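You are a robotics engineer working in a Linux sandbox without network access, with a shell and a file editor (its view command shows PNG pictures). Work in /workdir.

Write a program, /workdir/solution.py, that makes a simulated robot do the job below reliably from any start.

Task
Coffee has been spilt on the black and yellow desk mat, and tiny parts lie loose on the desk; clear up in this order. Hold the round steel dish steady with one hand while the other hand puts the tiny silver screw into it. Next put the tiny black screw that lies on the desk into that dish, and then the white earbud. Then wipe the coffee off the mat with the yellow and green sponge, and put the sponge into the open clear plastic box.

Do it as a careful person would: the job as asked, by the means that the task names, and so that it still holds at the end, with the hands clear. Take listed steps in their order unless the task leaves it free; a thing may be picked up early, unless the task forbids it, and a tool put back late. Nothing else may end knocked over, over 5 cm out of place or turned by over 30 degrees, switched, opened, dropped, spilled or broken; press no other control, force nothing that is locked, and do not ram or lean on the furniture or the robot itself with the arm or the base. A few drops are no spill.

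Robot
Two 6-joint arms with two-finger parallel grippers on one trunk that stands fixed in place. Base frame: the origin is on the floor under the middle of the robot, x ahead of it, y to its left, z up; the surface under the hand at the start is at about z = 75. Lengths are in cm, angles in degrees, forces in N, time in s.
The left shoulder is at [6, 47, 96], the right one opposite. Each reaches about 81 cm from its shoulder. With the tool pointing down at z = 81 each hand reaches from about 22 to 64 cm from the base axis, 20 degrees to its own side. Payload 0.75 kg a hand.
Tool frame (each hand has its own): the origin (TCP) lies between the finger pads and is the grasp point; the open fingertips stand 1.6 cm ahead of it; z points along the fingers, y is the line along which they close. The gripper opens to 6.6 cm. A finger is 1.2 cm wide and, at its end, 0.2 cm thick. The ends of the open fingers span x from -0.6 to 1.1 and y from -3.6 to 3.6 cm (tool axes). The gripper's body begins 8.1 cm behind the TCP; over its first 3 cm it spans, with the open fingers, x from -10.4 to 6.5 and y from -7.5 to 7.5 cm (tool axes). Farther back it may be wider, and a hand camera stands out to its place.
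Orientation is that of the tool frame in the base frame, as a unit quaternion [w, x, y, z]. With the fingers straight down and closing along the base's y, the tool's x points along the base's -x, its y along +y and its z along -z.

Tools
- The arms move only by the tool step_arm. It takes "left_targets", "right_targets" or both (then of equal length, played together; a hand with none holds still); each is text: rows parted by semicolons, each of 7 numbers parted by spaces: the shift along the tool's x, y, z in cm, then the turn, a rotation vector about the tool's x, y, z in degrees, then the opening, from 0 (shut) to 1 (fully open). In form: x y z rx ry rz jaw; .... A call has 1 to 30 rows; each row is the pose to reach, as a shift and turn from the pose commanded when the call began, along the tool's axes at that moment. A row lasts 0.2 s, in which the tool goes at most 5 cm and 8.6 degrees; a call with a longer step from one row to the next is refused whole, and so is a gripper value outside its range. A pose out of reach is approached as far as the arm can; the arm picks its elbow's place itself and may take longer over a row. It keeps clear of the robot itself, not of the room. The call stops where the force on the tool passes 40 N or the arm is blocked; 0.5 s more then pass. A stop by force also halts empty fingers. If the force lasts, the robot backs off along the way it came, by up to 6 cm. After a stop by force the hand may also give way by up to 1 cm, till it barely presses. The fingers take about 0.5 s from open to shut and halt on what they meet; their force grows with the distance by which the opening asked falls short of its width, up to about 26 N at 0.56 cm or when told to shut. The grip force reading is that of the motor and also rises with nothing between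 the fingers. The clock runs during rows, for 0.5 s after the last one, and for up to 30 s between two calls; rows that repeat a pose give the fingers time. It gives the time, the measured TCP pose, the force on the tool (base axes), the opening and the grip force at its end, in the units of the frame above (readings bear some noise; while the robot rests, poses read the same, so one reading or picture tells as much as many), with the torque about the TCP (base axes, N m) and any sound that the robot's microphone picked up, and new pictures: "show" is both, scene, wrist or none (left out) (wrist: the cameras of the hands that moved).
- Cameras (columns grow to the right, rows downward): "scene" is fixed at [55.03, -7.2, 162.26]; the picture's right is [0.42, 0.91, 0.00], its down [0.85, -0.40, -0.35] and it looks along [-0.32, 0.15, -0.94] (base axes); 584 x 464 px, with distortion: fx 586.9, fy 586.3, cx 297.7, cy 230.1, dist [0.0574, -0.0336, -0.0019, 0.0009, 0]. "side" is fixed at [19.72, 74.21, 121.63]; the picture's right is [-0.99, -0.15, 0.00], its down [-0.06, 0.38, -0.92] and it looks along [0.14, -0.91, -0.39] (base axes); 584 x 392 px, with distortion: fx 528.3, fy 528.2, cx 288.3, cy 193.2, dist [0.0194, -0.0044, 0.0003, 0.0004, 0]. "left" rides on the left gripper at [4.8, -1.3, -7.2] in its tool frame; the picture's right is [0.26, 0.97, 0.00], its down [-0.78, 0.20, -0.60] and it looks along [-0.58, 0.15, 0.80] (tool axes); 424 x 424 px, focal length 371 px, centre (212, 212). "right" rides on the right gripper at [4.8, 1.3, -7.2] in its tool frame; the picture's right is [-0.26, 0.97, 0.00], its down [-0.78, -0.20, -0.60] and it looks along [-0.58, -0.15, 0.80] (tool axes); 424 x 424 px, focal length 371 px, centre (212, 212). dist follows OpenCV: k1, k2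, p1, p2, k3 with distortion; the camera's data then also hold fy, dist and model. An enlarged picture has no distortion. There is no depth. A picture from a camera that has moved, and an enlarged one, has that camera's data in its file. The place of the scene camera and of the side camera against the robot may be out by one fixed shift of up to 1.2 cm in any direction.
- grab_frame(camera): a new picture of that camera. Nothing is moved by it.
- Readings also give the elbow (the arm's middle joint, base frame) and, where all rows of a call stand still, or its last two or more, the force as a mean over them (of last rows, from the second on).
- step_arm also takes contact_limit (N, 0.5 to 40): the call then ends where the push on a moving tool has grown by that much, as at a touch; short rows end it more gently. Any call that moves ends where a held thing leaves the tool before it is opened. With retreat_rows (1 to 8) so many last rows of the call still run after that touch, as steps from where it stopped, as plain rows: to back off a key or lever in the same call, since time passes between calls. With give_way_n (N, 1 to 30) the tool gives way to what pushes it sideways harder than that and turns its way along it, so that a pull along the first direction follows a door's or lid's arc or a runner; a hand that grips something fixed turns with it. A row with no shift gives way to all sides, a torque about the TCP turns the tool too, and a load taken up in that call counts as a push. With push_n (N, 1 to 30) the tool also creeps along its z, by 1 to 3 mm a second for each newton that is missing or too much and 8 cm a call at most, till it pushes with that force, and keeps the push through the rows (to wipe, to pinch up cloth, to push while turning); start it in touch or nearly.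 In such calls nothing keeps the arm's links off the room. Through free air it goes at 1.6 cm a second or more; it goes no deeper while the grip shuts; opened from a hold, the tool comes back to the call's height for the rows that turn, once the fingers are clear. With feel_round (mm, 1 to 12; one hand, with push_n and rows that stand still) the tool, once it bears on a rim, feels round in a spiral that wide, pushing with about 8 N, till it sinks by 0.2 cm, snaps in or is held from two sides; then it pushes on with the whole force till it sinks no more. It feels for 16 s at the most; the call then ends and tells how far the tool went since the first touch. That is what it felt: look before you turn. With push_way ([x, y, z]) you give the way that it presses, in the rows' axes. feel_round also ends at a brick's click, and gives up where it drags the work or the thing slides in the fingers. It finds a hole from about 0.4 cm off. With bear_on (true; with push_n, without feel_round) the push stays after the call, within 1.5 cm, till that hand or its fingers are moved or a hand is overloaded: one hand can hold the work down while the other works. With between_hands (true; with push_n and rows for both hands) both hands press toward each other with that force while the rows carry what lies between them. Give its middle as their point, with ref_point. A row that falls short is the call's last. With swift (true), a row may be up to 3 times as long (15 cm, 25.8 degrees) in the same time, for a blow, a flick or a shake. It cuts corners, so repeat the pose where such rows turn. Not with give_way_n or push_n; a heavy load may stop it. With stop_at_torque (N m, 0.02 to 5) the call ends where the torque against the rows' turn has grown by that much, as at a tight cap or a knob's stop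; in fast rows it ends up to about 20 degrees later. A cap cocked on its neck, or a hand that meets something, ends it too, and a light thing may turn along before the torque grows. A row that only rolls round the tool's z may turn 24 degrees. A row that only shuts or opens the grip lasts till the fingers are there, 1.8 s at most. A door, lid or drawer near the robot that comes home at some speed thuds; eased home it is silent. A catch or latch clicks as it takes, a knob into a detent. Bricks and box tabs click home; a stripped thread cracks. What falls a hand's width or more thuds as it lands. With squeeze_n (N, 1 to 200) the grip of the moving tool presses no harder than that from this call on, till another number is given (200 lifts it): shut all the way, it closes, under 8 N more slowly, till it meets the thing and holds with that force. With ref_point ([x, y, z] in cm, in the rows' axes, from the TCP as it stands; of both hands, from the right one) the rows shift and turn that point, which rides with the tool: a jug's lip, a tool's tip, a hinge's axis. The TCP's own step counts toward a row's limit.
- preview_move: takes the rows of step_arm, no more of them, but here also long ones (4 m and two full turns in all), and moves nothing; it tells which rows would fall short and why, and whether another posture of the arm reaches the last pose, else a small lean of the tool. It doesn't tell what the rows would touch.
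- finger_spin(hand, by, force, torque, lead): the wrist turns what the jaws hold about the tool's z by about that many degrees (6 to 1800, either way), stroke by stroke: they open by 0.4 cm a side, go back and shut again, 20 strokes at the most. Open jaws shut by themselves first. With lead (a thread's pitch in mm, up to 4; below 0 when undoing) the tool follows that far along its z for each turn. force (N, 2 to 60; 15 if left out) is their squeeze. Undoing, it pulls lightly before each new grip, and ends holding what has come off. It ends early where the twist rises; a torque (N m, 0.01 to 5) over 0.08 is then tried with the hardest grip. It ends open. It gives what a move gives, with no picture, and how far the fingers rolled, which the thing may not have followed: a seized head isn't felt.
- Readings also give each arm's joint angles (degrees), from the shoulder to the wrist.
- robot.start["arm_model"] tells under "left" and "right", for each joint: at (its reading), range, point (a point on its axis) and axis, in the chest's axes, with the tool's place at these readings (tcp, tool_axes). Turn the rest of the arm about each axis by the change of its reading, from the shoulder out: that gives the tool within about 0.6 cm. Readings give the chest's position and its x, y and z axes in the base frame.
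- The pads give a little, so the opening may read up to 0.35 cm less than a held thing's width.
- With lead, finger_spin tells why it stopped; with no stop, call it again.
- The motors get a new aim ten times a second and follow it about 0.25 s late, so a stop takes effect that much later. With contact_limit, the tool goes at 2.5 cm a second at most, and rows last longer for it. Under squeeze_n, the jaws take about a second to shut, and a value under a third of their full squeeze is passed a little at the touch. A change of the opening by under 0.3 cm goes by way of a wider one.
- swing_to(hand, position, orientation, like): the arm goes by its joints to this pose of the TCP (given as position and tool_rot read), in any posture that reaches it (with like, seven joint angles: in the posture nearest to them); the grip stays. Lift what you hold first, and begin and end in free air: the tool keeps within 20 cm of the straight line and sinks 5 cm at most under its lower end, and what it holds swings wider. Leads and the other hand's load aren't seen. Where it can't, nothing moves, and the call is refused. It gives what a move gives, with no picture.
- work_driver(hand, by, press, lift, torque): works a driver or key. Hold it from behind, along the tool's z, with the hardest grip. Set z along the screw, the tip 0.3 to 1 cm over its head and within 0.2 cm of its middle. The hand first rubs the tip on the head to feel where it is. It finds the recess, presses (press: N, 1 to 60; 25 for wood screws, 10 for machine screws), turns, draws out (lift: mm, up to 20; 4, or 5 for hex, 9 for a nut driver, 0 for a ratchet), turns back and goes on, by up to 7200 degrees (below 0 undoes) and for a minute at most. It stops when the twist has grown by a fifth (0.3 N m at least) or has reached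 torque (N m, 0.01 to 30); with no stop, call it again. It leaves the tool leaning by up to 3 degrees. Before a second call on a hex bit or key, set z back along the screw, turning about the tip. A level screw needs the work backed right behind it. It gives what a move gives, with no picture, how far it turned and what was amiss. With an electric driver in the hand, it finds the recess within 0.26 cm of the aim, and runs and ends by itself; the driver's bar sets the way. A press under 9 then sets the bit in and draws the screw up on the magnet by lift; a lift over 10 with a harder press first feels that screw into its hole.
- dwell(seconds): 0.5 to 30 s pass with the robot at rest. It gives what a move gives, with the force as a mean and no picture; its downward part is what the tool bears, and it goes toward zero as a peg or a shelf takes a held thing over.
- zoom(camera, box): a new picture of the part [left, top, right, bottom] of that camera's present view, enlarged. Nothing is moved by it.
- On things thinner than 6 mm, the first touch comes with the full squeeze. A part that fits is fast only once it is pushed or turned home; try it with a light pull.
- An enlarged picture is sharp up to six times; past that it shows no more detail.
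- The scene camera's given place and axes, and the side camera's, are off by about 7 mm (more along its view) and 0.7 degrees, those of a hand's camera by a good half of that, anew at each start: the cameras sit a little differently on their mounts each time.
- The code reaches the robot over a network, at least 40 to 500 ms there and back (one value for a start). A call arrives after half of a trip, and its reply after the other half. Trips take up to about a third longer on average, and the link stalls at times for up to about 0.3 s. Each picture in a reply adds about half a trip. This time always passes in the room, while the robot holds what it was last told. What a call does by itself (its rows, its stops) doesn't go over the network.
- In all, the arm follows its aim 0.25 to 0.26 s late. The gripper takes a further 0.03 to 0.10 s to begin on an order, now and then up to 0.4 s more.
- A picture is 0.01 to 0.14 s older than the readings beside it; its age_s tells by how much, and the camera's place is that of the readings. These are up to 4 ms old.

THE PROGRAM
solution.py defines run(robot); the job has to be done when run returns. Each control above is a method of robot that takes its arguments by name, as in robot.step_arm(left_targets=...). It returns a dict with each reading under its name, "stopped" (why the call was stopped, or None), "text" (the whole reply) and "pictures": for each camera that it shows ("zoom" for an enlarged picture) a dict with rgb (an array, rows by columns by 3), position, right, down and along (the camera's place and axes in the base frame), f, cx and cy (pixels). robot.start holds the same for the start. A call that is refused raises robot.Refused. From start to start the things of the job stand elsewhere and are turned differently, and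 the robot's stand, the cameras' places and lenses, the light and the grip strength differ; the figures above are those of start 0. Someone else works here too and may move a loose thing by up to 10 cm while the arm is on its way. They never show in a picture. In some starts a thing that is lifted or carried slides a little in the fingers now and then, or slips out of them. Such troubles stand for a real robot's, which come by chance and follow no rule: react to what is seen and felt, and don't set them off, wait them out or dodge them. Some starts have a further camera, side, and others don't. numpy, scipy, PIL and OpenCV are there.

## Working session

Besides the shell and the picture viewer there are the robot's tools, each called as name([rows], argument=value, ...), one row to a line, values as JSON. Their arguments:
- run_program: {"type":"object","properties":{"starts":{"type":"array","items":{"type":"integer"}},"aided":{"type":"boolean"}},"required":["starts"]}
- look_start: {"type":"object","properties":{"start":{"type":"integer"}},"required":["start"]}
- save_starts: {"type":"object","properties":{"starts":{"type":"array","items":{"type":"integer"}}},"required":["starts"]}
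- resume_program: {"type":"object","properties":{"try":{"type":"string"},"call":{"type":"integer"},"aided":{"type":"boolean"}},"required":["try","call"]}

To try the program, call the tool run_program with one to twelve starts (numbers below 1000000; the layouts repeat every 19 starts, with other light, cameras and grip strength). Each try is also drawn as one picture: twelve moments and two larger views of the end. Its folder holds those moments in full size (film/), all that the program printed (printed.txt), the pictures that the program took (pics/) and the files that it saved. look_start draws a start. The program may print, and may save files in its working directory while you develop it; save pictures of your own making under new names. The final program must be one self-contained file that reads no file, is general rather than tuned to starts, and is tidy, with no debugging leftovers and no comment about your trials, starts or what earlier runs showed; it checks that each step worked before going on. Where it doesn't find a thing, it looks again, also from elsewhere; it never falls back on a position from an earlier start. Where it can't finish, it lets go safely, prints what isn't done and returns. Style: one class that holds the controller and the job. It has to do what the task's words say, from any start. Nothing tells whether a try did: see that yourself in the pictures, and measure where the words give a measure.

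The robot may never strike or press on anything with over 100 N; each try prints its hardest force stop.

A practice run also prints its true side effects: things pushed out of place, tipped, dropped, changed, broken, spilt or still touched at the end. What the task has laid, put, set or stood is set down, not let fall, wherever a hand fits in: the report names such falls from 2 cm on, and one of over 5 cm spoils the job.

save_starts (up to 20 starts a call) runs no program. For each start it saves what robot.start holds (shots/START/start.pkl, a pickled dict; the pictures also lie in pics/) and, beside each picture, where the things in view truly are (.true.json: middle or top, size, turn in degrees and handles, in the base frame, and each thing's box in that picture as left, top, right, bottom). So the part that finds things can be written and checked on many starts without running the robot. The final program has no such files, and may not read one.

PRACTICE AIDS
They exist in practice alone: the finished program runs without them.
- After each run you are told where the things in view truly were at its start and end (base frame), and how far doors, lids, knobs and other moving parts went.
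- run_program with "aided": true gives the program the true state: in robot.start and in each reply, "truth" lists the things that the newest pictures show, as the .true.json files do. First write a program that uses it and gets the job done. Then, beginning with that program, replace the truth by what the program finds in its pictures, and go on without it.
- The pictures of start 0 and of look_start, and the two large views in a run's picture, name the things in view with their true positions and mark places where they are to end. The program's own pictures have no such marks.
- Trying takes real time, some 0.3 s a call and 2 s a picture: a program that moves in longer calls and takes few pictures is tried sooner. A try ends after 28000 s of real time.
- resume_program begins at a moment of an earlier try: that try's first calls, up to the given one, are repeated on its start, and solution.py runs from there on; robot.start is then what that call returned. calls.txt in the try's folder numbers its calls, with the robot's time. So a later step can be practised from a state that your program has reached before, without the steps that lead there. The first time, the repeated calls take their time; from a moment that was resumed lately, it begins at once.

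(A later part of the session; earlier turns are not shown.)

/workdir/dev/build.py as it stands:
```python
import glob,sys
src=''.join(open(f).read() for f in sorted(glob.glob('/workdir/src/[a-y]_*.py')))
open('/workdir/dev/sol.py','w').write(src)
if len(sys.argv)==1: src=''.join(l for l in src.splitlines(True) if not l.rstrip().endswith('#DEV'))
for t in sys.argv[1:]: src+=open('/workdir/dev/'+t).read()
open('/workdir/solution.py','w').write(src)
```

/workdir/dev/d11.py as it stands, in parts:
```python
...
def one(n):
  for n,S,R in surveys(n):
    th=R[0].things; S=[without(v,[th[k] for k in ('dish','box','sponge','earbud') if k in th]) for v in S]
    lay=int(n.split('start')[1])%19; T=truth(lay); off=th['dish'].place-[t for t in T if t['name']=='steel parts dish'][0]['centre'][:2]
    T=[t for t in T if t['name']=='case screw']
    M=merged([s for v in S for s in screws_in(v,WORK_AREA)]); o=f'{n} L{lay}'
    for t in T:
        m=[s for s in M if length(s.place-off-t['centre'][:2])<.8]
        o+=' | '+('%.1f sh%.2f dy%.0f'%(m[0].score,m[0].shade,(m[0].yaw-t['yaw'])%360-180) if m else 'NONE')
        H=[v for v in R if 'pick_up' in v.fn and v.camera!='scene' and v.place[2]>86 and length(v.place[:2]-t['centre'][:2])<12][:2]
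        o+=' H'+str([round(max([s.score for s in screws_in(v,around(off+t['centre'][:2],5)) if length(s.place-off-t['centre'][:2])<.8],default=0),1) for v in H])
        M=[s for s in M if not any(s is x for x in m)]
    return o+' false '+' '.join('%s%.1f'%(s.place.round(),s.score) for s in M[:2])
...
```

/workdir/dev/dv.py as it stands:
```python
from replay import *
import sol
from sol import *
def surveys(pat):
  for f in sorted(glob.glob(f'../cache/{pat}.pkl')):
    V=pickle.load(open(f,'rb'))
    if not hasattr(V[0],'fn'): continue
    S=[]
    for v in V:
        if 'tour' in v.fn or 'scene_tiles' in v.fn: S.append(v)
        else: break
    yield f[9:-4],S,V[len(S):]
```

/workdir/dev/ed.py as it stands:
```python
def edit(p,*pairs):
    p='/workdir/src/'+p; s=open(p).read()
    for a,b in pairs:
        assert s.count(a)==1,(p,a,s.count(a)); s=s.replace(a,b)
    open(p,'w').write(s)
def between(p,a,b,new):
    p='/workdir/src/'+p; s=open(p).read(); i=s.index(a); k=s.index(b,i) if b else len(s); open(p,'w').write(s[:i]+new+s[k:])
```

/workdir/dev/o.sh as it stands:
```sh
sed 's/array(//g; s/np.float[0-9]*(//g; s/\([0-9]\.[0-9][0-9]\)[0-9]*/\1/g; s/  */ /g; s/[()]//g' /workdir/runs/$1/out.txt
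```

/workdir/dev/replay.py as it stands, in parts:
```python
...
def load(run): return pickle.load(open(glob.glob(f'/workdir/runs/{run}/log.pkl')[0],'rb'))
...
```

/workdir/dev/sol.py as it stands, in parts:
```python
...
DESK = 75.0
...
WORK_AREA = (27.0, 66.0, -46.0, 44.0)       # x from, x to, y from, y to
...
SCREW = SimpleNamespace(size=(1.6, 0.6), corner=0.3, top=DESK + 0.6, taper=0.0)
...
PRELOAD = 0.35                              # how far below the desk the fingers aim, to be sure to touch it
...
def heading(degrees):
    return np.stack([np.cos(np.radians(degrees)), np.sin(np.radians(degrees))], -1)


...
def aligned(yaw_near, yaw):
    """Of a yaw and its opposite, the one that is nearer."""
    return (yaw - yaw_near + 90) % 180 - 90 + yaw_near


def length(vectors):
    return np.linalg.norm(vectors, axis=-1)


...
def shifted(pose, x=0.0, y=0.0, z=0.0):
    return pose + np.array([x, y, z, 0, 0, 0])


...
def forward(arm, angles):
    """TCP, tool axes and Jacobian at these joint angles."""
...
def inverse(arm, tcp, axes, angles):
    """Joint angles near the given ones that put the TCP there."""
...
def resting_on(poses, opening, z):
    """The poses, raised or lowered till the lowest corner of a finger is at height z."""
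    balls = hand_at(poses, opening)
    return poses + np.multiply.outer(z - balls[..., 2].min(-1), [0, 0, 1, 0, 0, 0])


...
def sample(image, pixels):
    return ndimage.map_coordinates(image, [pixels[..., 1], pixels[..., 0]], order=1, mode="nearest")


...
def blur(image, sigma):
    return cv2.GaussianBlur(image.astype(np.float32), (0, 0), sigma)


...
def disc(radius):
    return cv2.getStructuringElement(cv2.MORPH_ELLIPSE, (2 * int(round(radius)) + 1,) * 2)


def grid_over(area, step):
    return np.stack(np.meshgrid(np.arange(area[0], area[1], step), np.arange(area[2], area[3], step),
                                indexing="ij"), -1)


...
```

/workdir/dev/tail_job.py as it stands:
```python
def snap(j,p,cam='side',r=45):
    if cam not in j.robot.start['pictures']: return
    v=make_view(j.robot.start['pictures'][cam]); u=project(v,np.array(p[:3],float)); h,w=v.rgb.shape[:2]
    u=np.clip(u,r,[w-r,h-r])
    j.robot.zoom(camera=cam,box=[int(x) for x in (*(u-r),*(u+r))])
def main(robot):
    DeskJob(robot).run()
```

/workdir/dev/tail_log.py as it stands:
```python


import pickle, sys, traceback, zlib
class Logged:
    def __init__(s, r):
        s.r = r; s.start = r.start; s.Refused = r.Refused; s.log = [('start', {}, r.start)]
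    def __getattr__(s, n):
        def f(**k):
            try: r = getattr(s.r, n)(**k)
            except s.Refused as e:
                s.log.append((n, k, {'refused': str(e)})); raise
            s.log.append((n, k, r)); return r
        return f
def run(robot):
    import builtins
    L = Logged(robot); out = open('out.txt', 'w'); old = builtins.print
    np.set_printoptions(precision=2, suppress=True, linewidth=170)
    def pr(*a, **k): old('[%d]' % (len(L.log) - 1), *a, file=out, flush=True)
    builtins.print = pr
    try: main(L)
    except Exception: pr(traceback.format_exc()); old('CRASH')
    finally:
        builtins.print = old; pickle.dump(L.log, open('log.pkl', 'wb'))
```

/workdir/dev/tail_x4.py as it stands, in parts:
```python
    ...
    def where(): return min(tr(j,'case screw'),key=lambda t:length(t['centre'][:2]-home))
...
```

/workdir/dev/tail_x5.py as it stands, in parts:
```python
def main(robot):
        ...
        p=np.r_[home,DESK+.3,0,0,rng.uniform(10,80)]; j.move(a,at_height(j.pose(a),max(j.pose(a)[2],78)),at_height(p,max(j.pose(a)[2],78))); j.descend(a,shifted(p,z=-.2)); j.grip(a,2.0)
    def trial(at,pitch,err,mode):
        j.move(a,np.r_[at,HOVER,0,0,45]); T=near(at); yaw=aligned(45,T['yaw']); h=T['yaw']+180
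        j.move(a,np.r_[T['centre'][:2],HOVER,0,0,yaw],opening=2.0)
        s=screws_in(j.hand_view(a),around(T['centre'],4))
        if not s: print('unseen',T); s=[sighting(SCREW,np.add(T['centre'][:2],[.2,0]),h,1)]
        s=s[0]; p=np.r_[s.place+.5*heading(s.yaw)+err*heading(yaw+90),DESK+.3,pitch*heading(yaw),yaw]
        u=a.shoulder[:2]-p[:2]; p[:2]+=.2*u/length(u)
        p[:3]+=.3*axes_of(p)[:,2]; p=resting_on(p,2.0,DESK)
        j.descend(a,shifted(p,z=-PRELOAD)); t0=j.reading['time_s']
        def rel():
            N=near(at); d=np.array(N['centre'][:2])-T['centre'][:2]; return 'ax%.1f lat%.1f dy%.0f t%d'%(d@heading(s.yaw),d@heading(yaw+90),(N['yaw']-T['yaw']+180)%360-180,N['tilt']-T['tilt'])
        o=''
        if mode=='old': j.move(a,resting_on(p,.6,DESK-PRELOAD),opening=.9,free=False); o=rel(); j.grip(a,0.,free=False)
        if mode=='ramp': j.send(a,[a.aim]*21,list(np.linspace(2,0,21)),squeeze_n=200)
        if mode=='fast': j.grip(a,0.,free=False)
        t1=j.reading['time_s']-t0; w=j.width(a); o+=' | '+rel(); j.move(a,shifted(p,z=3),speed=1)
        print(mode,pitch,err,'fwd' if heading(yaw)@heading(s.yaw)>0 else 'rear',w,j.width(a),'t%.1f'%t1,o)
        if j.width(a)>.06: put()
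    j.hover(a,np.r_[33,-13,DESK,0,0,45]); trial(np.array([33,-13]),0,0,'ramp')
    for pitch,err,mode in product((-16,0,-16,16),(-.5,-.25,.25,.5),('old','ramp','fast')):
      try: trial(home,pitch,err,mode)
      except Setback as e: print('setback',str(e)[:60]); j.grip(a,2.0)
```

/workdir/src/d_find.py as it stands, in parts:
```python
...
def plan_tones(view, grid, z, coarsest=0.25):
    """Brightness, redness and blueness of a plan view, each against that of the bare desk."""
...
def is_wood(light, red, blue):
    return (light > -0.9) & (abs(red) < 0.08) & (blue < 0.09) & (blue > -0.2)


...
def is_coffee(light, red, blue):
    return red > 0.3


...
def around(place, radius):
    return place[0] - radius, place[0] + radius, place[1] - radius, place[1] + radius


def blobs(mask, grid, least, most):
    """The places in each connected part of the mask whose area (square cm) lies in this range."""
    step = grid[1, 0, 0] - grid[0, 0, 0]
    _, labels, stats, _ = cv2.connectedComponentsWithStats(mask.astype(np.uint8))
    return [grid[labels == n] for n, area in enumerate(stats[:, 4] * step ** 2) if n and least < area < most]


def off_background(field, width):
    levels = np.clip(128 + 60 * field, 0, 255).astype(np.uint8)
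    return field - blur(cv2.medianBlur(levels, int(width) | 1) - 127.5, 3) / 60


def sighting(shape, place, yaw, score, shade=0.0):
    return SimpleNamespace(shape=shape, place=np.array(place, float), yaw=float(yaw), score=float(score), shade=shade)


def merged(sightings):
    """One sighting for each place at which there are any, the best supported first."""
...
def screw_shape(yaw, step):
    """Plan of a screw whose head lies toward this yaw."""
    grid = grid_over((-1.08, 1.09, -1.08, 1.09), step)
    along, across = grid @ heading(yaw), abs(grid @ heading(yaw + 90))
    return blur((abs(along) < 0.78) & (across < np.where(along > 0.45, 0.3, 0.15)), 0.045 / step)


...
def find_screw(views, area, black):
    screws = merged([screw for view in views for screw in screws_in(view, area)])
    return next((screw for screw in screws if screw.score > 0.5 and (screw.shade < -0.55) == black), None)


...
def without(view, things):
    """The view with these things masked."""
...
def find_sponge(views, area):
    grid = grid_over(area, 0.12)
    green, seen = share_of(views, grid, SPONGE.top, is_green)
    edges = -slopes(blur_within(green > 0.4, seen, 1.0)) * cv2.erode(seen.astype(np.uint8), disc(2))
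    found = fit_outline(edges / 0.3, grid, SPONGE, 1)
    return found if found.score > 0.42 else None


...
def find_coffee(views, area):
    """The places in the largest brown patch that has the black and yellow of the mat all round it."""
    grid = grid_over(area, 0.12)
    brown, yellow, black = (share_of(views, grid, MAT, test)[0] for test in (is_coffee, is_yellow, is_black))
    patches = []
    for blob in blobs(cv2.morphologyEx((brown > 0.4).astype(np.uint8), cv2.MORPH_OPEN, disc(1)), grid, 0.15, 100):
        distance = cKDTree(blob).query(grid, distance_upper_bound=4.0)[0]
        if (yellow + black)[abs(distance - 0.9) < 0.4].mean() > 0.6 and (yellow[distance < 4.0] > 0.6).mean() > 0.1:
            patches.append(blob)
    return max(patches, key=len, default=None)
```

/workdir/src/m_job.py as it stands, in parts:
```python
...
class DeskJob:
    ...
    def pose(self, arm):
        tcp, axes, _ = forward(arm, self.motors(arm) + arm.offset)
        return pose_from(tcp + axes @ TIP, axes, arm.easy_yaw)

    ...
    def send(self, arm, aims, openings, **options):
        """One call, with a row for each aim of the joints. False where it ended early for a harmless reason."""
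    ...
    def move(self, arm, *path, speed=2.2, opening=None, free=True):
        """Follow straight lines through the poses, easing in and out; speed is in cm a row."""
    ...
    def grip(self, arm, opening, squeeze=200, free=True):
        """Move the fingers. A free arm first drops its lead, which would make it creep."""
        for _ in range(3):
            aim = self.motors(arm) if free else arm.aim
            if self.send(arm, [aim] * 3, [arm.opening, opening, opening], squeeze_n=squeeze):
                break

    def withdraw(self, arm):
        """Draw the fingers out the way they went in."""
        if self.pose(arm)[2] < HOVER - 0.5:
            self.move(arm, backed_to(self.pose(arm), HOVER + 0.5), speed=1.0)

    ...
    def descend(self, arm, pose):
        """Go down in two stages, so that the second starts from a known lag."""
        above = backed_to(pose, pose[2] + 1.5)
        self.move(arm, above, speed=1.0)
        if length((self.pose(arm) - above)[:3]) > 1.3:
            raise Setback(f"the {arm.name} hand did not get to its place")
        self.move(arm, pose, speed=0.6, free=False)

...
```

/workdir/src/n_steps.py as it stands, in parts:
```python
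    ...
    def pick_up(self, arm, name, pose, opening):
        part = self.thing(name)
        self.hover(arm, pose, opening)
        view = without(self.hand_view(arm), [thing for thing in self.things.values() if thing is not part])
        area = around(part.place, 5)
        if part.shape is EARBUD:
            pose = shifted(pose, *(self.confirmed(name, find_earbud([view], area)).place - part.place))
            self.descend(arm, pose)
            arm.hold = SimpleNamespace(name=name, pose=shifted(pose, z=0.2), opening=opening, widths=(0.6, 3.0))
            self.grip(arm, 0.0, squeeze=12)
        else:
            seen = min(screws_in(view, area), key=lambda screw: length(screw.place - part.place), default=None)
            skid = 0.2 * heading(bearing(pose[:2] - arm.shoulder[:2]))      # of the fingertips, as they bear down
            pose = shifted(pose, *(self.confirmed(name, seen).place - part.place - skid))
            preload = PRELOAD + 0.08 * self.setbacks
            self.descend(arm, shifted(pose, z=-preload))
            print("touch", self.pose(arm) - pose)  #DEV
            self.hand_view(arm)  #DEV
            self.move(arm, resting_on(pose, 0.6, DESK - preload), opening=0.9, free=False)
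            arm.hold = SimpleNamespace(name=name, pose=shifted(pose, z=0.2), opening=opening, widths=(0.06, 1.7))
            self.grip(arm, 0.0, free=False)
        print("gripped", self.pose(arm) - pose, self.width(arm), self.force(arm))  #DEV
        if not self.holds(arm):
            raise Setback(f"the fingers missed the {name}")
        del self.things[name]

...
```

View /workdir/view/a.png

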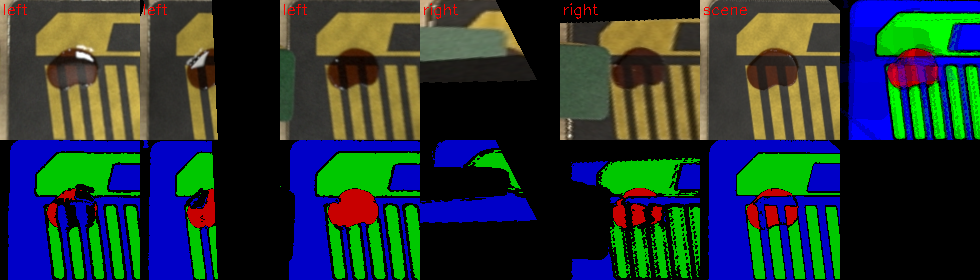

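```bash
cd /workdir/dev; python3 - <<'E'
from ed import *
between('d_find.py','def screws_in','def find_screw','''K = [0.1, 0.0, 0.08, 0.66]  #DEV
def screws_in(view, area):
    """The screws in a view: they stand out from the wood by being grey, dark or glinting."""

    def oddness(grid):
        light, red, blue, seen = plan_tones(view, grid, DESK + 0.25, 0.11)
        cm = 1 / (grid[1, 0, 0] - grid[0, 0, 0])
        shade = off_background(light, 1.6 * cm)
        odd = np.clip(off_background(blue - red, 1.6 * cm) + K[0] * abs(shade) + K[1] * np.maximum(-shade - 0.3, 0), 0, 0.3).astype(np.float32) * seen
        desk_edge = cv2.morphologyEx(cv2.blur(odd, (int(0.5 * cm), 1)), cv2.MORPH_OPEN, np.ones((1, int(3 * cm) | 1)))
        plain = is_wood(light, red, blue) & seen
        return np.maximum(odd - desk_edge, 0) * (blur(plain, 0.5 * cm) > 0.2), shade, plain

    grid, found = grid_over(area, 0.08), []
    for blob in blobs(blur(oddness(grid)[0], 1.2) > K[2], grid, 0.2, 2.5):
        patch = grid_over(around(blob.mean(0), 1.7), 0.03)
        odd, shade, plain = oddness(patch)
        if plain.mean() < 0.5:
            continue
        fits = [(cv2.minMaxLoc(cv2.matchTemplate(odd, screw_shape(yaw, 0.03), cv2.TM_CCOEFF_NORMED))[1::2], yaw)
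                for yaw in range(0, 360, 6)]
        (score, (j, i)), yaw = max(fits)
        shape = screw_shape(yaw, 0.03)
        window = np.s_[i:i + len(shape), j:j + len(shape)]
        place = patch[window].mean((0, 1))
        ends = ((place + 1.1 * heading([yaw, yaw + 180]) - patch[0, 0]) / 0.03)[:, ::-1]
        if score > K[3] and sample(blur(plain, 3), ends).max() > 0.85:
            found.append(sighting(SCREW, place, yaw, (score - 0.6) / 0.3, np.median(shade[window][shape > 0.7])))
    return found


''')
E
python3 build.py tail_log.py tail_job.py
python3 - <<'E'
s=open('d11.py').read()
s=s.replace("M=merged([s for v in S for s in screws_in(v,WORK_AREA)])","A=[s for v in S for s in screws_in(v,WORK_AREA)]; M=merged(A)")
s=s.replace("sh%.2f dy%.0f'%(m[0].score,m[0].shade,(m[0].yaw-t['yaw'])%360-180)","sh%.1f d%.1f e%.2f'%(m[0].score,m[0].shade,-sum(s.score*heading(s.yaw-t['yaw'])[0] for s in A if length(s.place-m[0].place)<.7),length(m[0].place-off-t['centre'][:2]))")
s=s.replace("names=[","sol.K[:]=eval(sys.argv[2]) if len(sys.argv)>2 else sol.K\nnames=[").replace("o=f'{n} L{lay}'","o=n[9:]").replace("<12][:2]","<12 and ('silver screw' in v.things)==(t is T[0])][:1]")
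open('d11.py','w').write(s)
E
for k in '.1,0,.08,.66' '.25,0,.1,.66' '.4,0,.12,.66'; do echo $k; python3 d11.py '02*' $k; done
```

```text
.1,0,.08,.66
0 | 5.6 sh-0.1 d5.5 e0.09 H[0.6] | 5.9 sh-0.9 d5.9 e0.11 H[1.1] false [59.  1.]1.2 [31. 21.]0.8
10 | 1.3 sh-0.0 d1.3 e0.11 H[0.4] | 5.5 sh-1.2 d4.1 e0.17 H[1.1] false [59. -0.]1.1 [31. 21.]0.7
17 | 4.3 sh-0.2 d4.3 e0.17 H[0.5] | 4.2 sh-1.3 d3.2 e0.11 H[1.0] false [64. -5.]0.5 [ 64. -22.]0.4
7 | 4.3 sh-0.1 d4.3 e0.25 H[0.6] | 4.0 sh-1.3 d3.9 e0.19 H[0.8] false [60. -0.]0.6 [57.  4.]0.6
111 | 3.0 sh-0.0 d3.0 e0.10 H[0.9] | 3.6 sh-1.0 d2.5 e0.07 H[1.0] false [ 59. -12.]1.1 [ 64. -14.]0.7
118 | 1.9 sh-0.3 d1.1 e0.07 H[0.5] | 2.7 sh-1.3 d2.3 e0.02 H[] false [ 59. -46.]1.2 [31. 20.]0.6
133 | 6.2 sh-0.1 d6.2 e0.06 H[0.7] | 6.0 sh-0.9 d6.0 e0.10 H[1.1] false [66.  0.]1.4 [31. 21.]0.8
139 | 4.3 sh-0.1 d2.4 e0.18 H[0.7] | 4.1 sh-1.4 d4.1 e0.24 H[0.9] false [31. 21.]1.8 [ 60. -45.]1.4
145 | 4.7 sh-0.0 d4.7 e0.11 H[0.8] | 3.1 sh-0.9 d2.5 e0.07 H[] false [37. 25.]1.8 [ 66. -43.]1.3
159 | 4.4 sh-0.1 d4.4 e0.21 H[0.6] | 4.0 sh-1.1 d1.5 e0.13 H[0.8] false [59. -0.]1.8 [ 65. -17.]0.5
176 | 5.0 sh-0.2 d0.9 e0.17 H[0.8] | 3.6 sh-1.2 d2.5 e0.03 H[0.7] false [32. 25.]0.8 [ 29. -27.]0.5
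178 | 5.1 sh-0.1 d5.1 e0.21 H[0.8] | 5.1 sh-1.2 d2.7 e0.13 H[0.8] false [60. -0.]0.7 [ 60. -17.]0.7
.25,0,.1,.66
0 | 6.7 sh-0.2 d6.6 e0.08 H[0.8] | 8.4 sh-1.0 d8.4 e0.14 H[1.2] false [59.  1.]1.3 [31. 21.]1.0
10 | 2.0 sh-0.0 d0.9 e0.10 H[0.4] | 8.4 sh-1.2 d8.3 e0.13 H[1.2] false [31. 20.]1.3 [59. -0.]1.2
17 | 5.0 sh-0.2 d5.4 e0.16 H[0.7] | 8.0 sh-1.5 d8.0 e0.08 H[1.1] false [37. 15.]1.4 [ 64. -22.]0.5
7 | 6.1 sh-0.1 d6.0 e0.25 H[0.7] | 5.9 sh-1.4 d5.9 e0.18 H[1.1] false [57.  4.]0.5 [34. -1.]0.4
111 | 4.2 sh-0.2 d4.2 e0.08 H[1.0] | 6.9 sh-1.1 d6.9 e0.04 H[1.2] false [ 59. -12.]1.2 [ 66. -12.]0.9
118 | 3.8 sh-0.3 d3.8 e0.07 H[0.8] | 5.3 sh-1.4 d3.6 e0.03 H[] false [59.  0.]1.2 [31. 20.]1.1
133 | 6.7 sh-0.2 d6.7 e0.07 H[0.8] | 7.4 sh-1.0 d7.3 e0.14 H[1.2] false [66.  0.]1.6 [31. 21.]1.0
139 | 6.0 sh-0.2 d5.9 e0.13 H[1.0] | 7.1 sh-1.0 d7.1 e0.24 H[1.1] false [31. 21.]2.2 [ 38. -21.]1.7
145 | 5.5 sh-0.1 d5.5 e0.11 H[0.8] | 4.6 sh-0.8 d3.3 e0.05 H[] false [37. 25.]2.6 [ 66. -43.]1.3
159 | 6.5 sh-0.2 d6.4 e0.20 H[0.7] | 7.0 sh-1.3 d5.1 e0.14 H[1.1] false [59. -0.]2.0 [ 65. -17.]0.6
176 | 6.6 sh-0.2 d6.5 e0.11 H[1.0] | 6.2 sh-1.2 d4.3 e0.04 H[1.1] false [31. 25.]1.4 [65.  5.]0.8
178 | 6.2 sh-0.3 d6.2 e0.19 H[0.8] | 6.9 sh-1.3 d6.9 e0.12 H[1.1] false [ 32. -12.]0.7 [ 60. -17.]0.7
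.4,0,.12,.66
0 | 7.0 sh-0.2 d6.9 e0.09 H[0.9] | 8.6 sh-1.0 d8.6 e0.16 H[1.1] false [48. -7.]1.4 [59.  1.]1.0
10 | 2.7 sh-0.2 d1.5 e0.08 H[0] | 8.9 sh-1.2 d8.9 e0.13 H[1.1] false [ 42. -20.]2.1 [32. 20.]1.4
17 | 6.5 sh-0.2 d6.5 e0.11 H[0.8] | 8.8 sh-1.5 d8.8 e0.06 H[1.0] false [37. 16.]2.3 [ 27. -24.]0.7
7 | 6.5 sh-0.1 d6.5 e0.25 H[0.7] | 6.1 sh-1.5 d6.1 e0.17 H[1.1] false [42. -4.]1.1 [41. 14.]0.7
111 | 4.2 sh-0.2 d4.2 e0.07 H[1.0] | 7.5 sh-1.1 d7.4 e0.03 H[1.2] false [ 59. -12.]1.3 [ 66. -12.]1.0
118 | 4.6 sh-0.3 d4.6 e0.05 H[1.0] | 7.3 sh-1.4 d7.3 e0.03 H[] false [ 52. -21.]1.3 [59.  0.]1.2
133 | 6.0 sh-0.2 d5.9 e0.07 H[0.8] | 7.2 sh-1.0 d7.2 e0.17 H[1.1] false [59.  0.]1.7 [66.  0.]1.4
139 | 7.3 sh-0.2 d7.2 e0.15 H[1.1] | 7.4 sh-1.0 d7.4 e0.23 H[1.1] false [31. 21.]2.3 [ 38. -21.]1.8
145 | 5.5 sh-0.2 d5.5 e0.12 H[0.8] | 4.4 sh-0.8 d3.3 e0.05 H[] false [37. 25.]2.7 [ 66. -43.]1.0
159 | 6.7 sh-0.3 d6.6 e0.18 H[0.7] | 7.2 sh-1.3 d7.2 e0.13 H[1.1] false [59. -0.]1.4 [41. 14.]0.6
176 | 7.0 sh-0.2 d7.0 e0.09 H[1.0] | 6.9 sh-1.2 d6.9 e0.05 H[1.2] false [31. 25.]1.9 [44. -2.]1.2
178 | 6.3 sh-0.3 d6.3 e0.17 H[0.7] | 6.9 sh-1.4 d6.1 e0.12 H[1.1] false [43.  4.]0.7 [41. 14.]0.7
```

```bash
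cd /workdir/dev; python3 - <<'E'
from ed import *
edit('d_find.py',('''        ends = ((place + 1.1 * heading([yaw, yaw + 180]) - patch[0, 0]) / 0.03)[:, ::-1]
        if score > K[3] and sample(blur(plain, 3), ends).max() > 0.85:
''','''        probes = place + np.array([(1.1, 0), (-1.1, 0), (-0.2, 0.55), (-0.2, -0.55)]) @ heading([yaw, yaw + 90])
        ends, flanks = sample(blur(plain, 3), (probes - patch[0, 0])[:, ::-1] / 0.03).reshape(2, 2)
        if score > K[3] and ends.max() > 0.85 and flanks.min() > 0.5:
'''),('K = [0.1, 0.0, 0.08, 0.66]','K = [0.25, 0.0, 0.1, 0.66]'))
E
python3 build.py tail_log.py tail_job.py;  python3 d11.py '0[12]*'
```

```text
0 | 5.6 sh-0.2 d5.6 e0.08 H[0.8] | 8.5 sh-1.0 d8.5 e0.17 H[1.2] false 
1 | 5.7 sh-0.3 d5.6 e0.08 H[0.9] | 9.7 sh-1.2 d9.7 e0.10 H[1.2] false 
10 | 2.2 sh-0.1 d1.1 e0.12 H[0.6] | 7.4 sh-1.2 d7.3 e0.15 H[] false 
15 | 4.2 sh-0.2 d4.2 e0.04 H[0.7] | 7.9 sh-1.2 d7.9 e0.10 H[1.2] false 
17 | 5.6 sh-0.2 d5.6 e0.13 H[0.8] | 8.0 sh-1.2 d6.5 e0.03 H[1.1] false [63. 10.]0.3
18 | 4.4 sh-0.2 d4.3 e0.11 H[0.6] | 8.4 sh-1.3 d6.6 e0.12 H[1.1] false [28. 10.]0.6 [65. 14.]0.4
2 | 8.3 sh-0.2 d8.3 e0.08 H[1.0] | 7.6 sh-1.1 d7.6 e0.10 H[1.2] false 
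4 | 4.2 sh-0.3 d3.0 e0.09 H[0.6] | 5.4 sh-1.2 d3.7 e0.03 H[1.1] false 
7 | 5.6 sh-0.0 d5.6 e0.19 H[0.6] | 5.9 sh-1.4 d5.9 e0.13 H[1.1] false [57.  4.]0.5
0 | 5.7 sh-0.2 d5.6 e0.08 H[0.8] | 8.4 sh-1.0 d8.4 e0.14 H[1.2] false 
10 | 2.0 sh-0.0 d0.9 e0.10 H[0.4] | 7.4 sh-1.2 d7.4 e0.13 H[1.2] false 
17 | 5.0 sh-0.2 d5.0 e0.16 H[0.7] | 8.0 sh-1.5 d8.0 e0.08 H[1.1] false [63. 10.]0.3
7 | 6.1 sh-0.1 d6.0 e0.25 H[0.7] | 5.9 sh-1.4 d5.9 e0.18 H[1.1] false [57.  4.]0.5
111 | 4.2 sh-0.2 d4.2 e0.08 H[1.0] | 6.9 sh-1.1 d6.9 e0.04 H[1.2] false 
118 | 3.8 sh-0.3 d3.8 e0.07 H[0.8] | 5.3 sh-1.4 d3.6 e0.03 H[] false 
133 | 6.7 sh-0.2 d6.7 e0.07 H[0.8] | 6.3 sh-1.0 d6.3 e0.14 H[1.2] false [66. -5.]0.7
139 | 6.0 sh-0.2 d5.9 e0.13 H[1.0] | 7.1 sh-1.0 d7.1 e0.24 H[1.1] false 
145 | 5.5 sh-0.1 d5.5 e0.11 H[0.8] | 4.6 sh-0.8 d3.3 e0.05 H[] false 
159 | 6.5 sh-0.2 d6.4 e0.20 H[0.7] | 7.0 sh-1.3 d5.1 e0.14 H[1.1] false [ 58. -13.]0.3
176 | 6.6 sh-0.2 d6.5 e0.11 H[1.0] | 6.2 sh-1.2 d4.3 e0.04 H[1.1] false 
178 | 6.2 sh-0.3 d6.2 e0.19 H[0.8] | 6.9 sh-1.3 d6.9 e0.12 H[1.1] false 
```

```bash
cd /workdir/dev; python3 - <<'E'
from ed import *
edit('d_find.py',('K = [0.25, 0.0, 0.1, 0.66]  #DEV\n',''),
('''        odd = np.clip(off_background(blue - red, 1.6 * cm) + K[0] * abs(shade) + K[1] * np.maximum(-shade - 0.3, 0), 0, 0.3).astype(np.float32) * seen
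''','''        odd = np.clip(off_background(blue - red, 1.6 * cm) + abs(shade) / 4, 0, 0.3).astype(np.float32) * seen
'''),('K[2]','0.1'),('K[3]','0.66'),('screw.score > 0.5','screw.score > 0.9'),
('    return red > 0.3\n','    return red > np.where(light < -0.6, 0.15, 0.3)\n'),
('''    for blob in blobs(cv2.morphologyEx((brown > 0.4).astype(np.uint8), cv2.MORPH_OPEN, disc(1)), grid, 0.15, 100):
''','''    brown = cv2.morphologyEx((brown > 0.3).astype(np.uint8), cv2.MORPH_OPEN, disc(1))
    for blob in blobs(cv2.morphologyEx(brown, cv2.MORPH_CLOSE, disc(5)), grid, 0.15, 100):
'''))
edit('d_find.py',('''    patches = []
    brown = cv2.morphologyEx((brown > 0.3).astype(np.uint8), cv2.MORPH_OPEN, disc(1))
''','''    brown = cv2.morphologyEx((brown > 0.3).astype(np.uint8), cv2.MORPH_OPEN, disc(1))
    patches = []
'''))
edit('m_job.py',('    def withdraw(self','''    def pinch(self, arm, sink):
        """Shut the fingers on the desk, sinking by this much; slowly, since a quick finger flicks a screw away."""
        tcp, axes, _ = forward(arm, arm.aim)
        lower = inverse(arm, tcp - [0, 0, sink], axes, arm.aim)
        self.send(arm, np.linspace(arm.aim, lower, 24), np.linspace(arm.opening, 0, 24), squeeze_n=200)
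        self.grip(arm, 0.0, free=False)

    def withdraw(self'''))
edit('n_steps.py',('''            preload = PRELOAD + 0.08 * self.setbacks
            self.descend(arm, shifted(pose, z=-preload))
''','''            self.descend(arm, shifted(pose, z=-PRELOAD - 0.08 * self.setbacks))
'''),('''            self.move(arm, resting_on(pose, 0.6, DESK - preload), opening=0.9, free=False)
''',''),('            self.grip(arm, 0.0, free=False)\n','            self.pinch(arm, pose[2] - resting_on(pose, 0.3, DESK)[2])\n'))
E
python3 build.py tail_log.py tail_job.py
cat > d13.py <<'E'
from dv import *
for n,S,R in surveys(sys.argv[1]):
    th=R[0].things; sp=find_sponge(S,WORK_AREA); S=[without(v,[th[k] for k in ('dish','box','sponge') if k in th]) for v in S]
    c=find_coffee(S,WORK_AREA); I=[v for v in R if 'inspect_mat' in v.fn][:2]
    r=find_coffee(I,around(c.mean(0),9)) if I else 0
    fo=sol.fit_outline; k=[]; sol.fit_outline=lambda *a:(k.append(fo(*a)),k[-1])[1]; find_sponge(S,WORK_AREA); sol.fit_outline=fo
    print(n,c.mean(0),np.ptp(c,axis=0),len(c),'after',r if r is None or r is 0 else (r.mean(0),len(r)),'sponge %.2f false %.2f'%(sp.score,k[0].score))
E
python3 -W ignore d13.py '02*'
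cat > sl.py <<'E'
from replay import *
from scipy.spatial.transform import Rotation
for f in sorted(glob.glob(f'/workdir/runs/{sys.argv[1]}/log.pkl')):
    L=pickle.load(open(f,'rb')); last={}; o=''
    for i,(n,k,r) in enumerate(L):
        for a in ('left','right'):
            if a+'_targets' not in k or 'refused' in r: continue
            p=np.array(r[a+'_position']); w,x,y,z=r[a+'_tool_rot']; A=Rotation.from_quat([x,y,z,w]).as_matrix()
            T=[t for t in r.get('truth',[]) if t['name'] in('case screw','earbud','sponge')]
            t=min(T,key=lambda t:np.linalg.norm(t['centre']-p),default=None)
            shut=float(k[a+'_targets'].split()[-1])
            if t and np.linalg.norm(t['centre']-p)<5 and r[a+'_grasp_force']>3.5:
                q=(t['centre']-p)@A
                if a in last and np.linalg.norm(q-last[a][0])>.25: o+=f' [{i} {t["name"][:5]} {q-last[a][0]} w{last[a][1]}>{r[a+"_grip_width"]}]'
                last[a]=q,r[a+'_grip_width'],shut
            else:
                if a in last and shut<=last[a][2] and not(r[a+'_grasp_force']>3.5 and r[a+'_grip_width']>.1): o+=f' [{i} LOST]'
                last.pop(a,None)
    print(f.split('/')[-2],o)
E
python3 sl.py '02[05]*'
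```

```text
020_start0 [37.52 26.86] [3.96 5.04] 1117 after None sponge 0.88 false 0.30
020_start10 [37.89 26.38] [3.96 5.04] 1105 after None sponge 0.88 false 0.33
020_start17 [43.04 21.5 ] [3.84 5.04] 1101 after None sponge 0.88 false 0.29
020_start7 [38.48 26.39] [4.08 5.28] 1156 after None sponge 0.71 false 0.31
025_start111 [38.01 31.49] [3.96 5.16] 1116 after None sponge 0.87 false 0.27
025_start118 [37.94 26.38] [4.08 5.04] 1144 after 0 sponge 0.89 false 0.26
025_start133 [37.65 26.78] [3.96 5.04] 1112 after None sponge 0.88 false 0.29
025_start139 [37.6  26.71] [3.96 5.16] 1099 after None sponge 0.88 false 0.30
025_start145 [42.87 31.24] [3.96 5.16] 1106 after 0 sponge 0.88 false 0.35
025_start159 [38.28 26.35] [3.96 5.04] 1132 after None sponge 0.85 false 0.28
025_start176 [37.76 31.5 ] [4.08 5.4 ] 1177 after None sponge 0.86 false 0.24
025_start178 [38.35 26.37] [4.08 5.16] 1127 after None sponge 0.88 false 0.30
020_start0  [75 case  [ 0.67 -0.33  0.23] w0.49>0.49] [201 spong [-0.03 -0.04 -0.39] w4.12>4.14] [202 spong [ 0.08 -0.1   0.23] w4.14>4.13] [203 spong [-0.06  0.17 -0.22] w4.13>4.14] [205 spong [-0.1   0.19 -0.14] w4.13>4.14] [206 spong [-0.03 -0.01  0.37] w4.14>4.12] [207 spong [ 0.57 -0.27 -0.01] w4.12>4.12] [212 spong [-0.13 -0.3   0.28] w4.12>4.12]
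020_start10  [76 case  [ 0.27 -0.37  0.24] w0.52>0.52] [181 earbu [ 0.03 -0.25 -0.02] w2.24>2.24] [200 spong [0.09 0.01 0.24] w4.13>4.11] [203 spong [ 0.16  0.05 -0.65] w4.11>4.16] [204 spong [-0.15 -0.2   0.39] w4.16>4.13] [205 spong [ 0.05  0.33 -0.39] w4.13>4.16] [206 spong [-0.01 -0.31  0.34] w4.16>4.13] [207 spong [-0.01  0.29 -0.34] w4.13>4.16] [208 spong [-0.08 -0.14  0.74] w4.16>4.11]
020_start17  [140 spong [0.02 0.   0.27] w4.18>4.03] [143 spong [ 0.09  0.06 -0.42] w4.03>4.07] [146 spong [ 0.1  -0.2   0.11] w4.07>4.07] [147 spong [-0.1   0.19 -0.17] w4.07>4.07] [148 spong [ 0.02 -0.07  0.4 ] w4.07>4.03]
020_start7  [75 case  [ 0.51 -0.32 -0.04] w0.51>0.51] [140 spong [-0.01  0.01  0.26] w4.35>4.16] [143 spong [-0.    0.03 -0.62] w4.03>4.05] [145 spong [ 0.06  0.21 -0.23] w4.03>4.05] [146 spong [-0.08 -0.2   0.25] w4.05>4.03] [147 spong [ 0.03  0.22 -0.2 ] w4.03>4.05] [148 spong [-0.12 -0.04  0.62] w4.05>4.03] [149 spong [-0.26  0.18 -0.07] w4.03>4.03] [154 spong [ 0.2  -0.06  0.23] w4.03>4.03]
025_start111  [138 case  [ 0.33 -0.31 -0.05] w0.51>0.51] [202 spong [-0.08  0.05  0.24] w4.09>4.09] [205 spong [ 0.13  0.03 -0.57] w4.09>4.12] [206 spong [-0.12 -0.09  0.2 ] w4.12>4.11] [207 spong [ 0.04  0.15 -0.24] w4.11>4.12] [210 spong [-0.03 -0.01  0.55] w4.12>4.09]
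025_start118 
025_start133  [76 case  [ 0.68 -0.35  0.18] w0.49>0.49] [139 spong [-0.1   0.02  0.42] w4.08>4.07] [142 spong [-0.05 -0.07 -0.59] w4.07>4.1] [143 spong [ 0.11 -0.18  0.23] w4.1>4.09] [144 spong [-0.1   0.35 -0.19] w4.09>4.09] [145 spong [ 0.05 -0.31  0.28] w4.09>4.08] [146 spong [-0.05  0.32 -0.27] w4.08>4.09] [147 spong [-0.07 -0.09  0.57] w4.09>4.07] [148 spong [ 0.73 -0.33 -0.03] w4.07>4.07] [153 spong [-0.18 -0.27  0.3 ] w4.07>4.07]
025_start139  [76 case  [-0.34  0.4  -0.1 ] w0.47>0.47] [140 spong [ 0.1  -0.01 -0.5 ] w4.1>4.15] [142 spong [-0.05  0.13 -0.23] w4.12>4.12] [143 spong [ 0.1  -0.18  0.24] w4.12>4.12] [144 spong [-0.07  0.19 -0.23] w4.12>4.12] [145 spong [ 0.   -0.16  0.52] w4.12>4.1]
025_start145  [141 case  [ 0.31 -0.26  0.18] w0.48>0.49]
025_start159  [75 case  [ 0.61 -0.26  0.03] w0.53>0.53] [197 spong [-0.07  0.02  0.28] w4.19>4.17] [200 spong [ 0.13  0.02 -0.59] w4.17>4.21] [201 spong [-0.1  -0.06  0.25] w4.21>4.19] [202 spong [-0.04  0.12 -0.24] w4.19>4.2] [203 spong [ 0.09 -0.16  0.3 ] w4.2>4.19] [204 spong [ 0.03  0.12 -0.32] w4.19>4.2] [205 spong [-0.06 -0.04  0.53] w4.2>4.17] [206 spong [-0.31  0.28  0.08] w4.17>4.15] [211 spong [ 0.18 -0.09  0.16] w4.15>4.15]
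025_start176  [76 case  [-0.03  0.46 -0.02] w0.21>0.21] [98 case  [ 0.26  0.02 -0.03] w0.48>0.45] [147 spong [ 0.03  0.12 -0.51] w4.05>4.08] [148 spong [-0.06 -0.15  0.22] w4.08>4.08] [149 spong [ 0.02  0.14 -0.22] w4.08>4.08] [150 spong [ 0.05 -0.14  0.22] w4.08>4.08] [151 spong [-0.05  0.21 -0.21] w4.08>4.08] [152 spong [ 0.07 -0.34  0.54] w4.08>4.05] [158 spong [-0.04  0.29 -0.31] w4.05>4.05]
025_start178  [138 case  [ 0.37 -0.04  0.31] w0.49>0.49] [200 spong [-0.16 -0.04  0.3 ] w4.23>4.23] [204 spong [ 0.15  0.1  -0.7 ] w4.09>4.15] [205 spong [-0.12 -0.15  0.31] w4.15>4.12] [206 spong [ 0.04  0.22 -0.31] w4.12>4.12] [207 spong [-0.04 -0.19  0.33] w4.12>4.12] [208 spong [ 0.04  0.2  -0.34] w4.12>4.12] [209 spong [-0.03 -0.13  0.68] w4.12>4.09] [210 spong [-0.35  0.19 -0.01] w4.09>4.09]
```

```bash
cd /workdir/dev; python3 - <<'E'
s=open('tail_x5.py').read()
s=s.replace("def trial(at,pitch,err,mode):","def trial(at,pitch,err,mode,skew=0,roll=0):")
s=s.replace("yaw=aligned(45,T['yaw']);","yaw=aligned(45,T['yaw']+skew);")
s=s.replace("pitch*heading(yaw),yaw]","pitch*heading(yaw)+roll*heading(yaw+90),yaw]")
s=s.replace("j.send(a,[a.aim]*21,list(np.linspace(2,0,21)),squeeze_n=200)","j.pinch(a,p[2]-resting_on(p,.3,DESK)[2])")
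s=s.replace("print(mode,pitch,err,","print(mode,skew,roll,err,")
s=s.replace("for pitch,err,mode in product((-16,0,-16,16),(-.5,-.25,.25,.5),('old','ramp','fast')):","for skew,roll,err,mode in product((45,-45,30),(-13,13),(-.35,.2),('ramp','fast')):")
s=s.replace("trial(home,pitch,err,mode)","trial(home,0,err,mode,skew,roll)")
open('tail_x7.py','w').write(s)
E
python3 build.py tail_log.py tail_state.py tail_x7.py
```

```text
(no output)
```

resume_program(try="028_start118", call=95, aided=true)

```text
start 118: the program ran to its end; ended at 830 s after 275 calls; force stops 0; side effects: sponge was laid on the spill, not wiped over it; picture: runs/030_start118/film.png
truly, at the start (base frame, cm): steel parts dish middle [41.0, -4.0, 77.1], turned -90.0 degrees; case screw middle [31.3, -4.7, 75.3], turned -169.0 degrees; parts dish top [41.0, -4.0, 76.4], turned -90.0 degrees; case screw middle [32.7, 6.2, 75.3], turned -137.0 degrees; earbud middle [53.4, -20.7, 76.1], turned -121.0 degrees; sponge middle [38.1, 13.4, 76.6]; screw tub top [50.0, 11.0, 75.4], turned -90.0 degrees; parts box middle [50.0, 11.0, 78.0], turned -90.0 degrees; soldering iron middle [62.2, -7.8, 78.8], turned -90.0 degrees; circuit board middle [60.6, -23.2, 76.0], turned -86.0 degrees; iron stand middle [62.2, -8.3, 77.3], turned -90.0 degrees; circuit board middle [60.6, -32.2, 76.0], turned -114.0 degrees; video adapter cover middle [34.3, 42.9, 77.6], turned -37.0 degrees; soldering station switch middle [68.7, 4.6, 82.0], turned to -0.0 degrees (shut 0.0, open 44.0); circuit board middle [68.4, -24.6, 76.0], turned -59.0 degrees; solder wick middle [59.4, -38.6, 75.4], turned -115.0 degrees
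truly, at the end (base frame, cm): steel parts dish middle [41.5, -4.1, 77.1], turned -94.0 degrees; case screw middle [41.4, -31.2, 75.3], turned 42.0 degrees; parts dish top [41.5, -4.1, 76.4], turned -94.0 degrees; case screw middle [32.7, 6.2, 75.3], turned -137.0 degrees; earbud middle [53.4, -20.7, 76.1], turned -121.0 degrees; sponge middle [38.1, 13.4, 76.6]; screw tub top [50.0, 11.0, 75.4], turned -90.0 degrees; circuit board middle [60.6, -32.2, 76.0], turned -114.0 degrees; solder wick middle [59.4, -38.6, 75.4], turned -115.0 degrees; memory chip middle [58.4, -43.8, 75.3], turned -66.0 degrees; circuit board middle [61.1, -23.2, 76.0], turned -79.0 degrees; memory chip middle [57.9, -48.9, 75.3], turned -102.0 degrees; memory chip middle [62.2, -46.2, 75.3], turned -128.0 degrees; video adapter cover middle [34.3, 42.9, 77.6], turned -37.0 degrees; circuit board middle [68.4, -24.6, 76.0], turned -59.0 degrees; memory chip middle [66.6, -48.4, 75.3], turned -27.0 degrees
truly, parts that move: soldering station switch turns from 0 (shut) to 44 (open) degrees: -0 at the start, -0 to -0 on the way, -0 at the end; temperature dial turns from 0 (shut) to 270 (open) degrees: 0 at the start, 0 to 0 on the way, 0 at the end; eraser drawer slides from 0 (shut) to 100 (open) mm: 0 at the start, 0 to 0 on the way, 0 at the end; fan rotor turns from 0 (shut) to 360 (open) degrees: 0 at the start, 0 to 0 on the way, 0 at the end
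```

```bash
cd /workdir/dev; sh o.sh 030_start118 | cut -c1-110
```

```text
[2] 0.46 {'name': 'case screw', 'centre': [31.3, -4.9, 75.3], 'size': [1.6, 0.6, 0.6], 'yaw': -169.0, 'tilt': 
[23] ramp 0 0 0 fwd 0.46 0.46 t7.3 | ax-0.1 lat-0.4 dy7 t-10
[35] ramp 45 -13 -0.35 fwd 0.51 0.46 t18.0 | ax0.4 lat-0.3 dy10 t11
[46] fast 45 -13 -0.35 fwd 0.4 0.0 t1.4 | ax0.2 lat-0.1 dy0 t-9
[54] ramp 45 -13 0.2 fwd 0.46 0.46 t7.8 | ax0.0 lat0.0 dy35 t-1
[65] fast 45 -13 0.2 fwd 0.0 0.0 t1.4 | ax-1.2 lat1.6 dy51 t-86
[73] ramp 45 13 -0.35 rear 0.48 0.48 t7.1 | ax-0.4 lat-0.4 dy26 t14
[84] fast 45 13 -0.35 rear 0.48 0.48 t1.3 | ax-0.3 lat-0.2 dy24 t-3
[96] ramp 45 13 0.2 rear 0.48 0.48 t7.4 | ax-0.5 lat0.1 dy46 t-42
[107] fast 45 13 0.2 rear 0.4 0.0 t1.3 | ax0.0 lat0.1 dy-4 t-20
[115] ramp -45 -13 -0.35 rear 0.48 0.46 t9.9 | ax0.3 lat-0.2 dy-29 t3
[126] fast -45 -13 -0.35 rear 0.4 0.0 t1.4 | ax0.1 lat-0.2 dy7 t-36
[134] ramp -45 -13 0.2 rear 0.0 0.0 t8.9 | ax-0.3 lat-0.7 dy-90 t-89
[141] fast -45 -13 0.2 rear 0.0 0.0 t1.5 | ax-0.2 lat0.2 dy-8 t4
[149] ramp -45 13 -0.35 rear 0.0 0.0 t8.2 | ax-0.7 lat0.3 dy20 t118
[152] unseen {'name': 'case screw', 'centre': [57.7, -24.7, 75.2], 'size': [1.6, 0.6, 0.6], 'yaw': 82.0, 'tilt
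[156] fast -45 13 -0.35 rear 0.46 0.46 t1.4 | ax0.2 lat-0.6 dy-35 t-2
[168] ramp -45 13 0.2 rear 0.49 0.49 t7.2 | ax-0.1 lat-0.1 dy-49 t0
[179] fast -45 13 0.2 rear 0.49 0.49 t1.3 | ax-0.0 lat-0.2 dy-54 t-33
[191] ramp 30 -13 -0.35 rear 0.4 0.4 t7.3 | ax-0.8 lat-0.4 dy-2 t-1
[202] fast 30 -13 -0.35 rear 0.46 0.49 t1.4 | ax-0.1 lat-0.2 dy30 t-35
[214] ramp 30 -13 0.2 rear 0.46 0.46 t7.6 | ax0.2 lat0.5 dy26 t33
[225] fast 30 -13 0.2 rear 0.46 0.46 t1.3 | ax0.1 lat0.3 dy31 t-61
[237] ramp 30 13 -0.35 rear 0.46 0.46 t6.8 | ax-0.7 lat-0.3 dy20 t-65
[248] fast 30 13 -0.35 rear 0.49 0.49 t1.3 | ax-0.3 lat-0.2 dy16 t-12
[260] ramp 30 13 0.2 rear 0.49 0.49 t6.8 | ax-0.1 lat0.1 dy24 t0
[271] fast 30 13 0.2 rear 0.48 0.48 t1.4 | ax-0.1 lat0.4 dy14 t46
```

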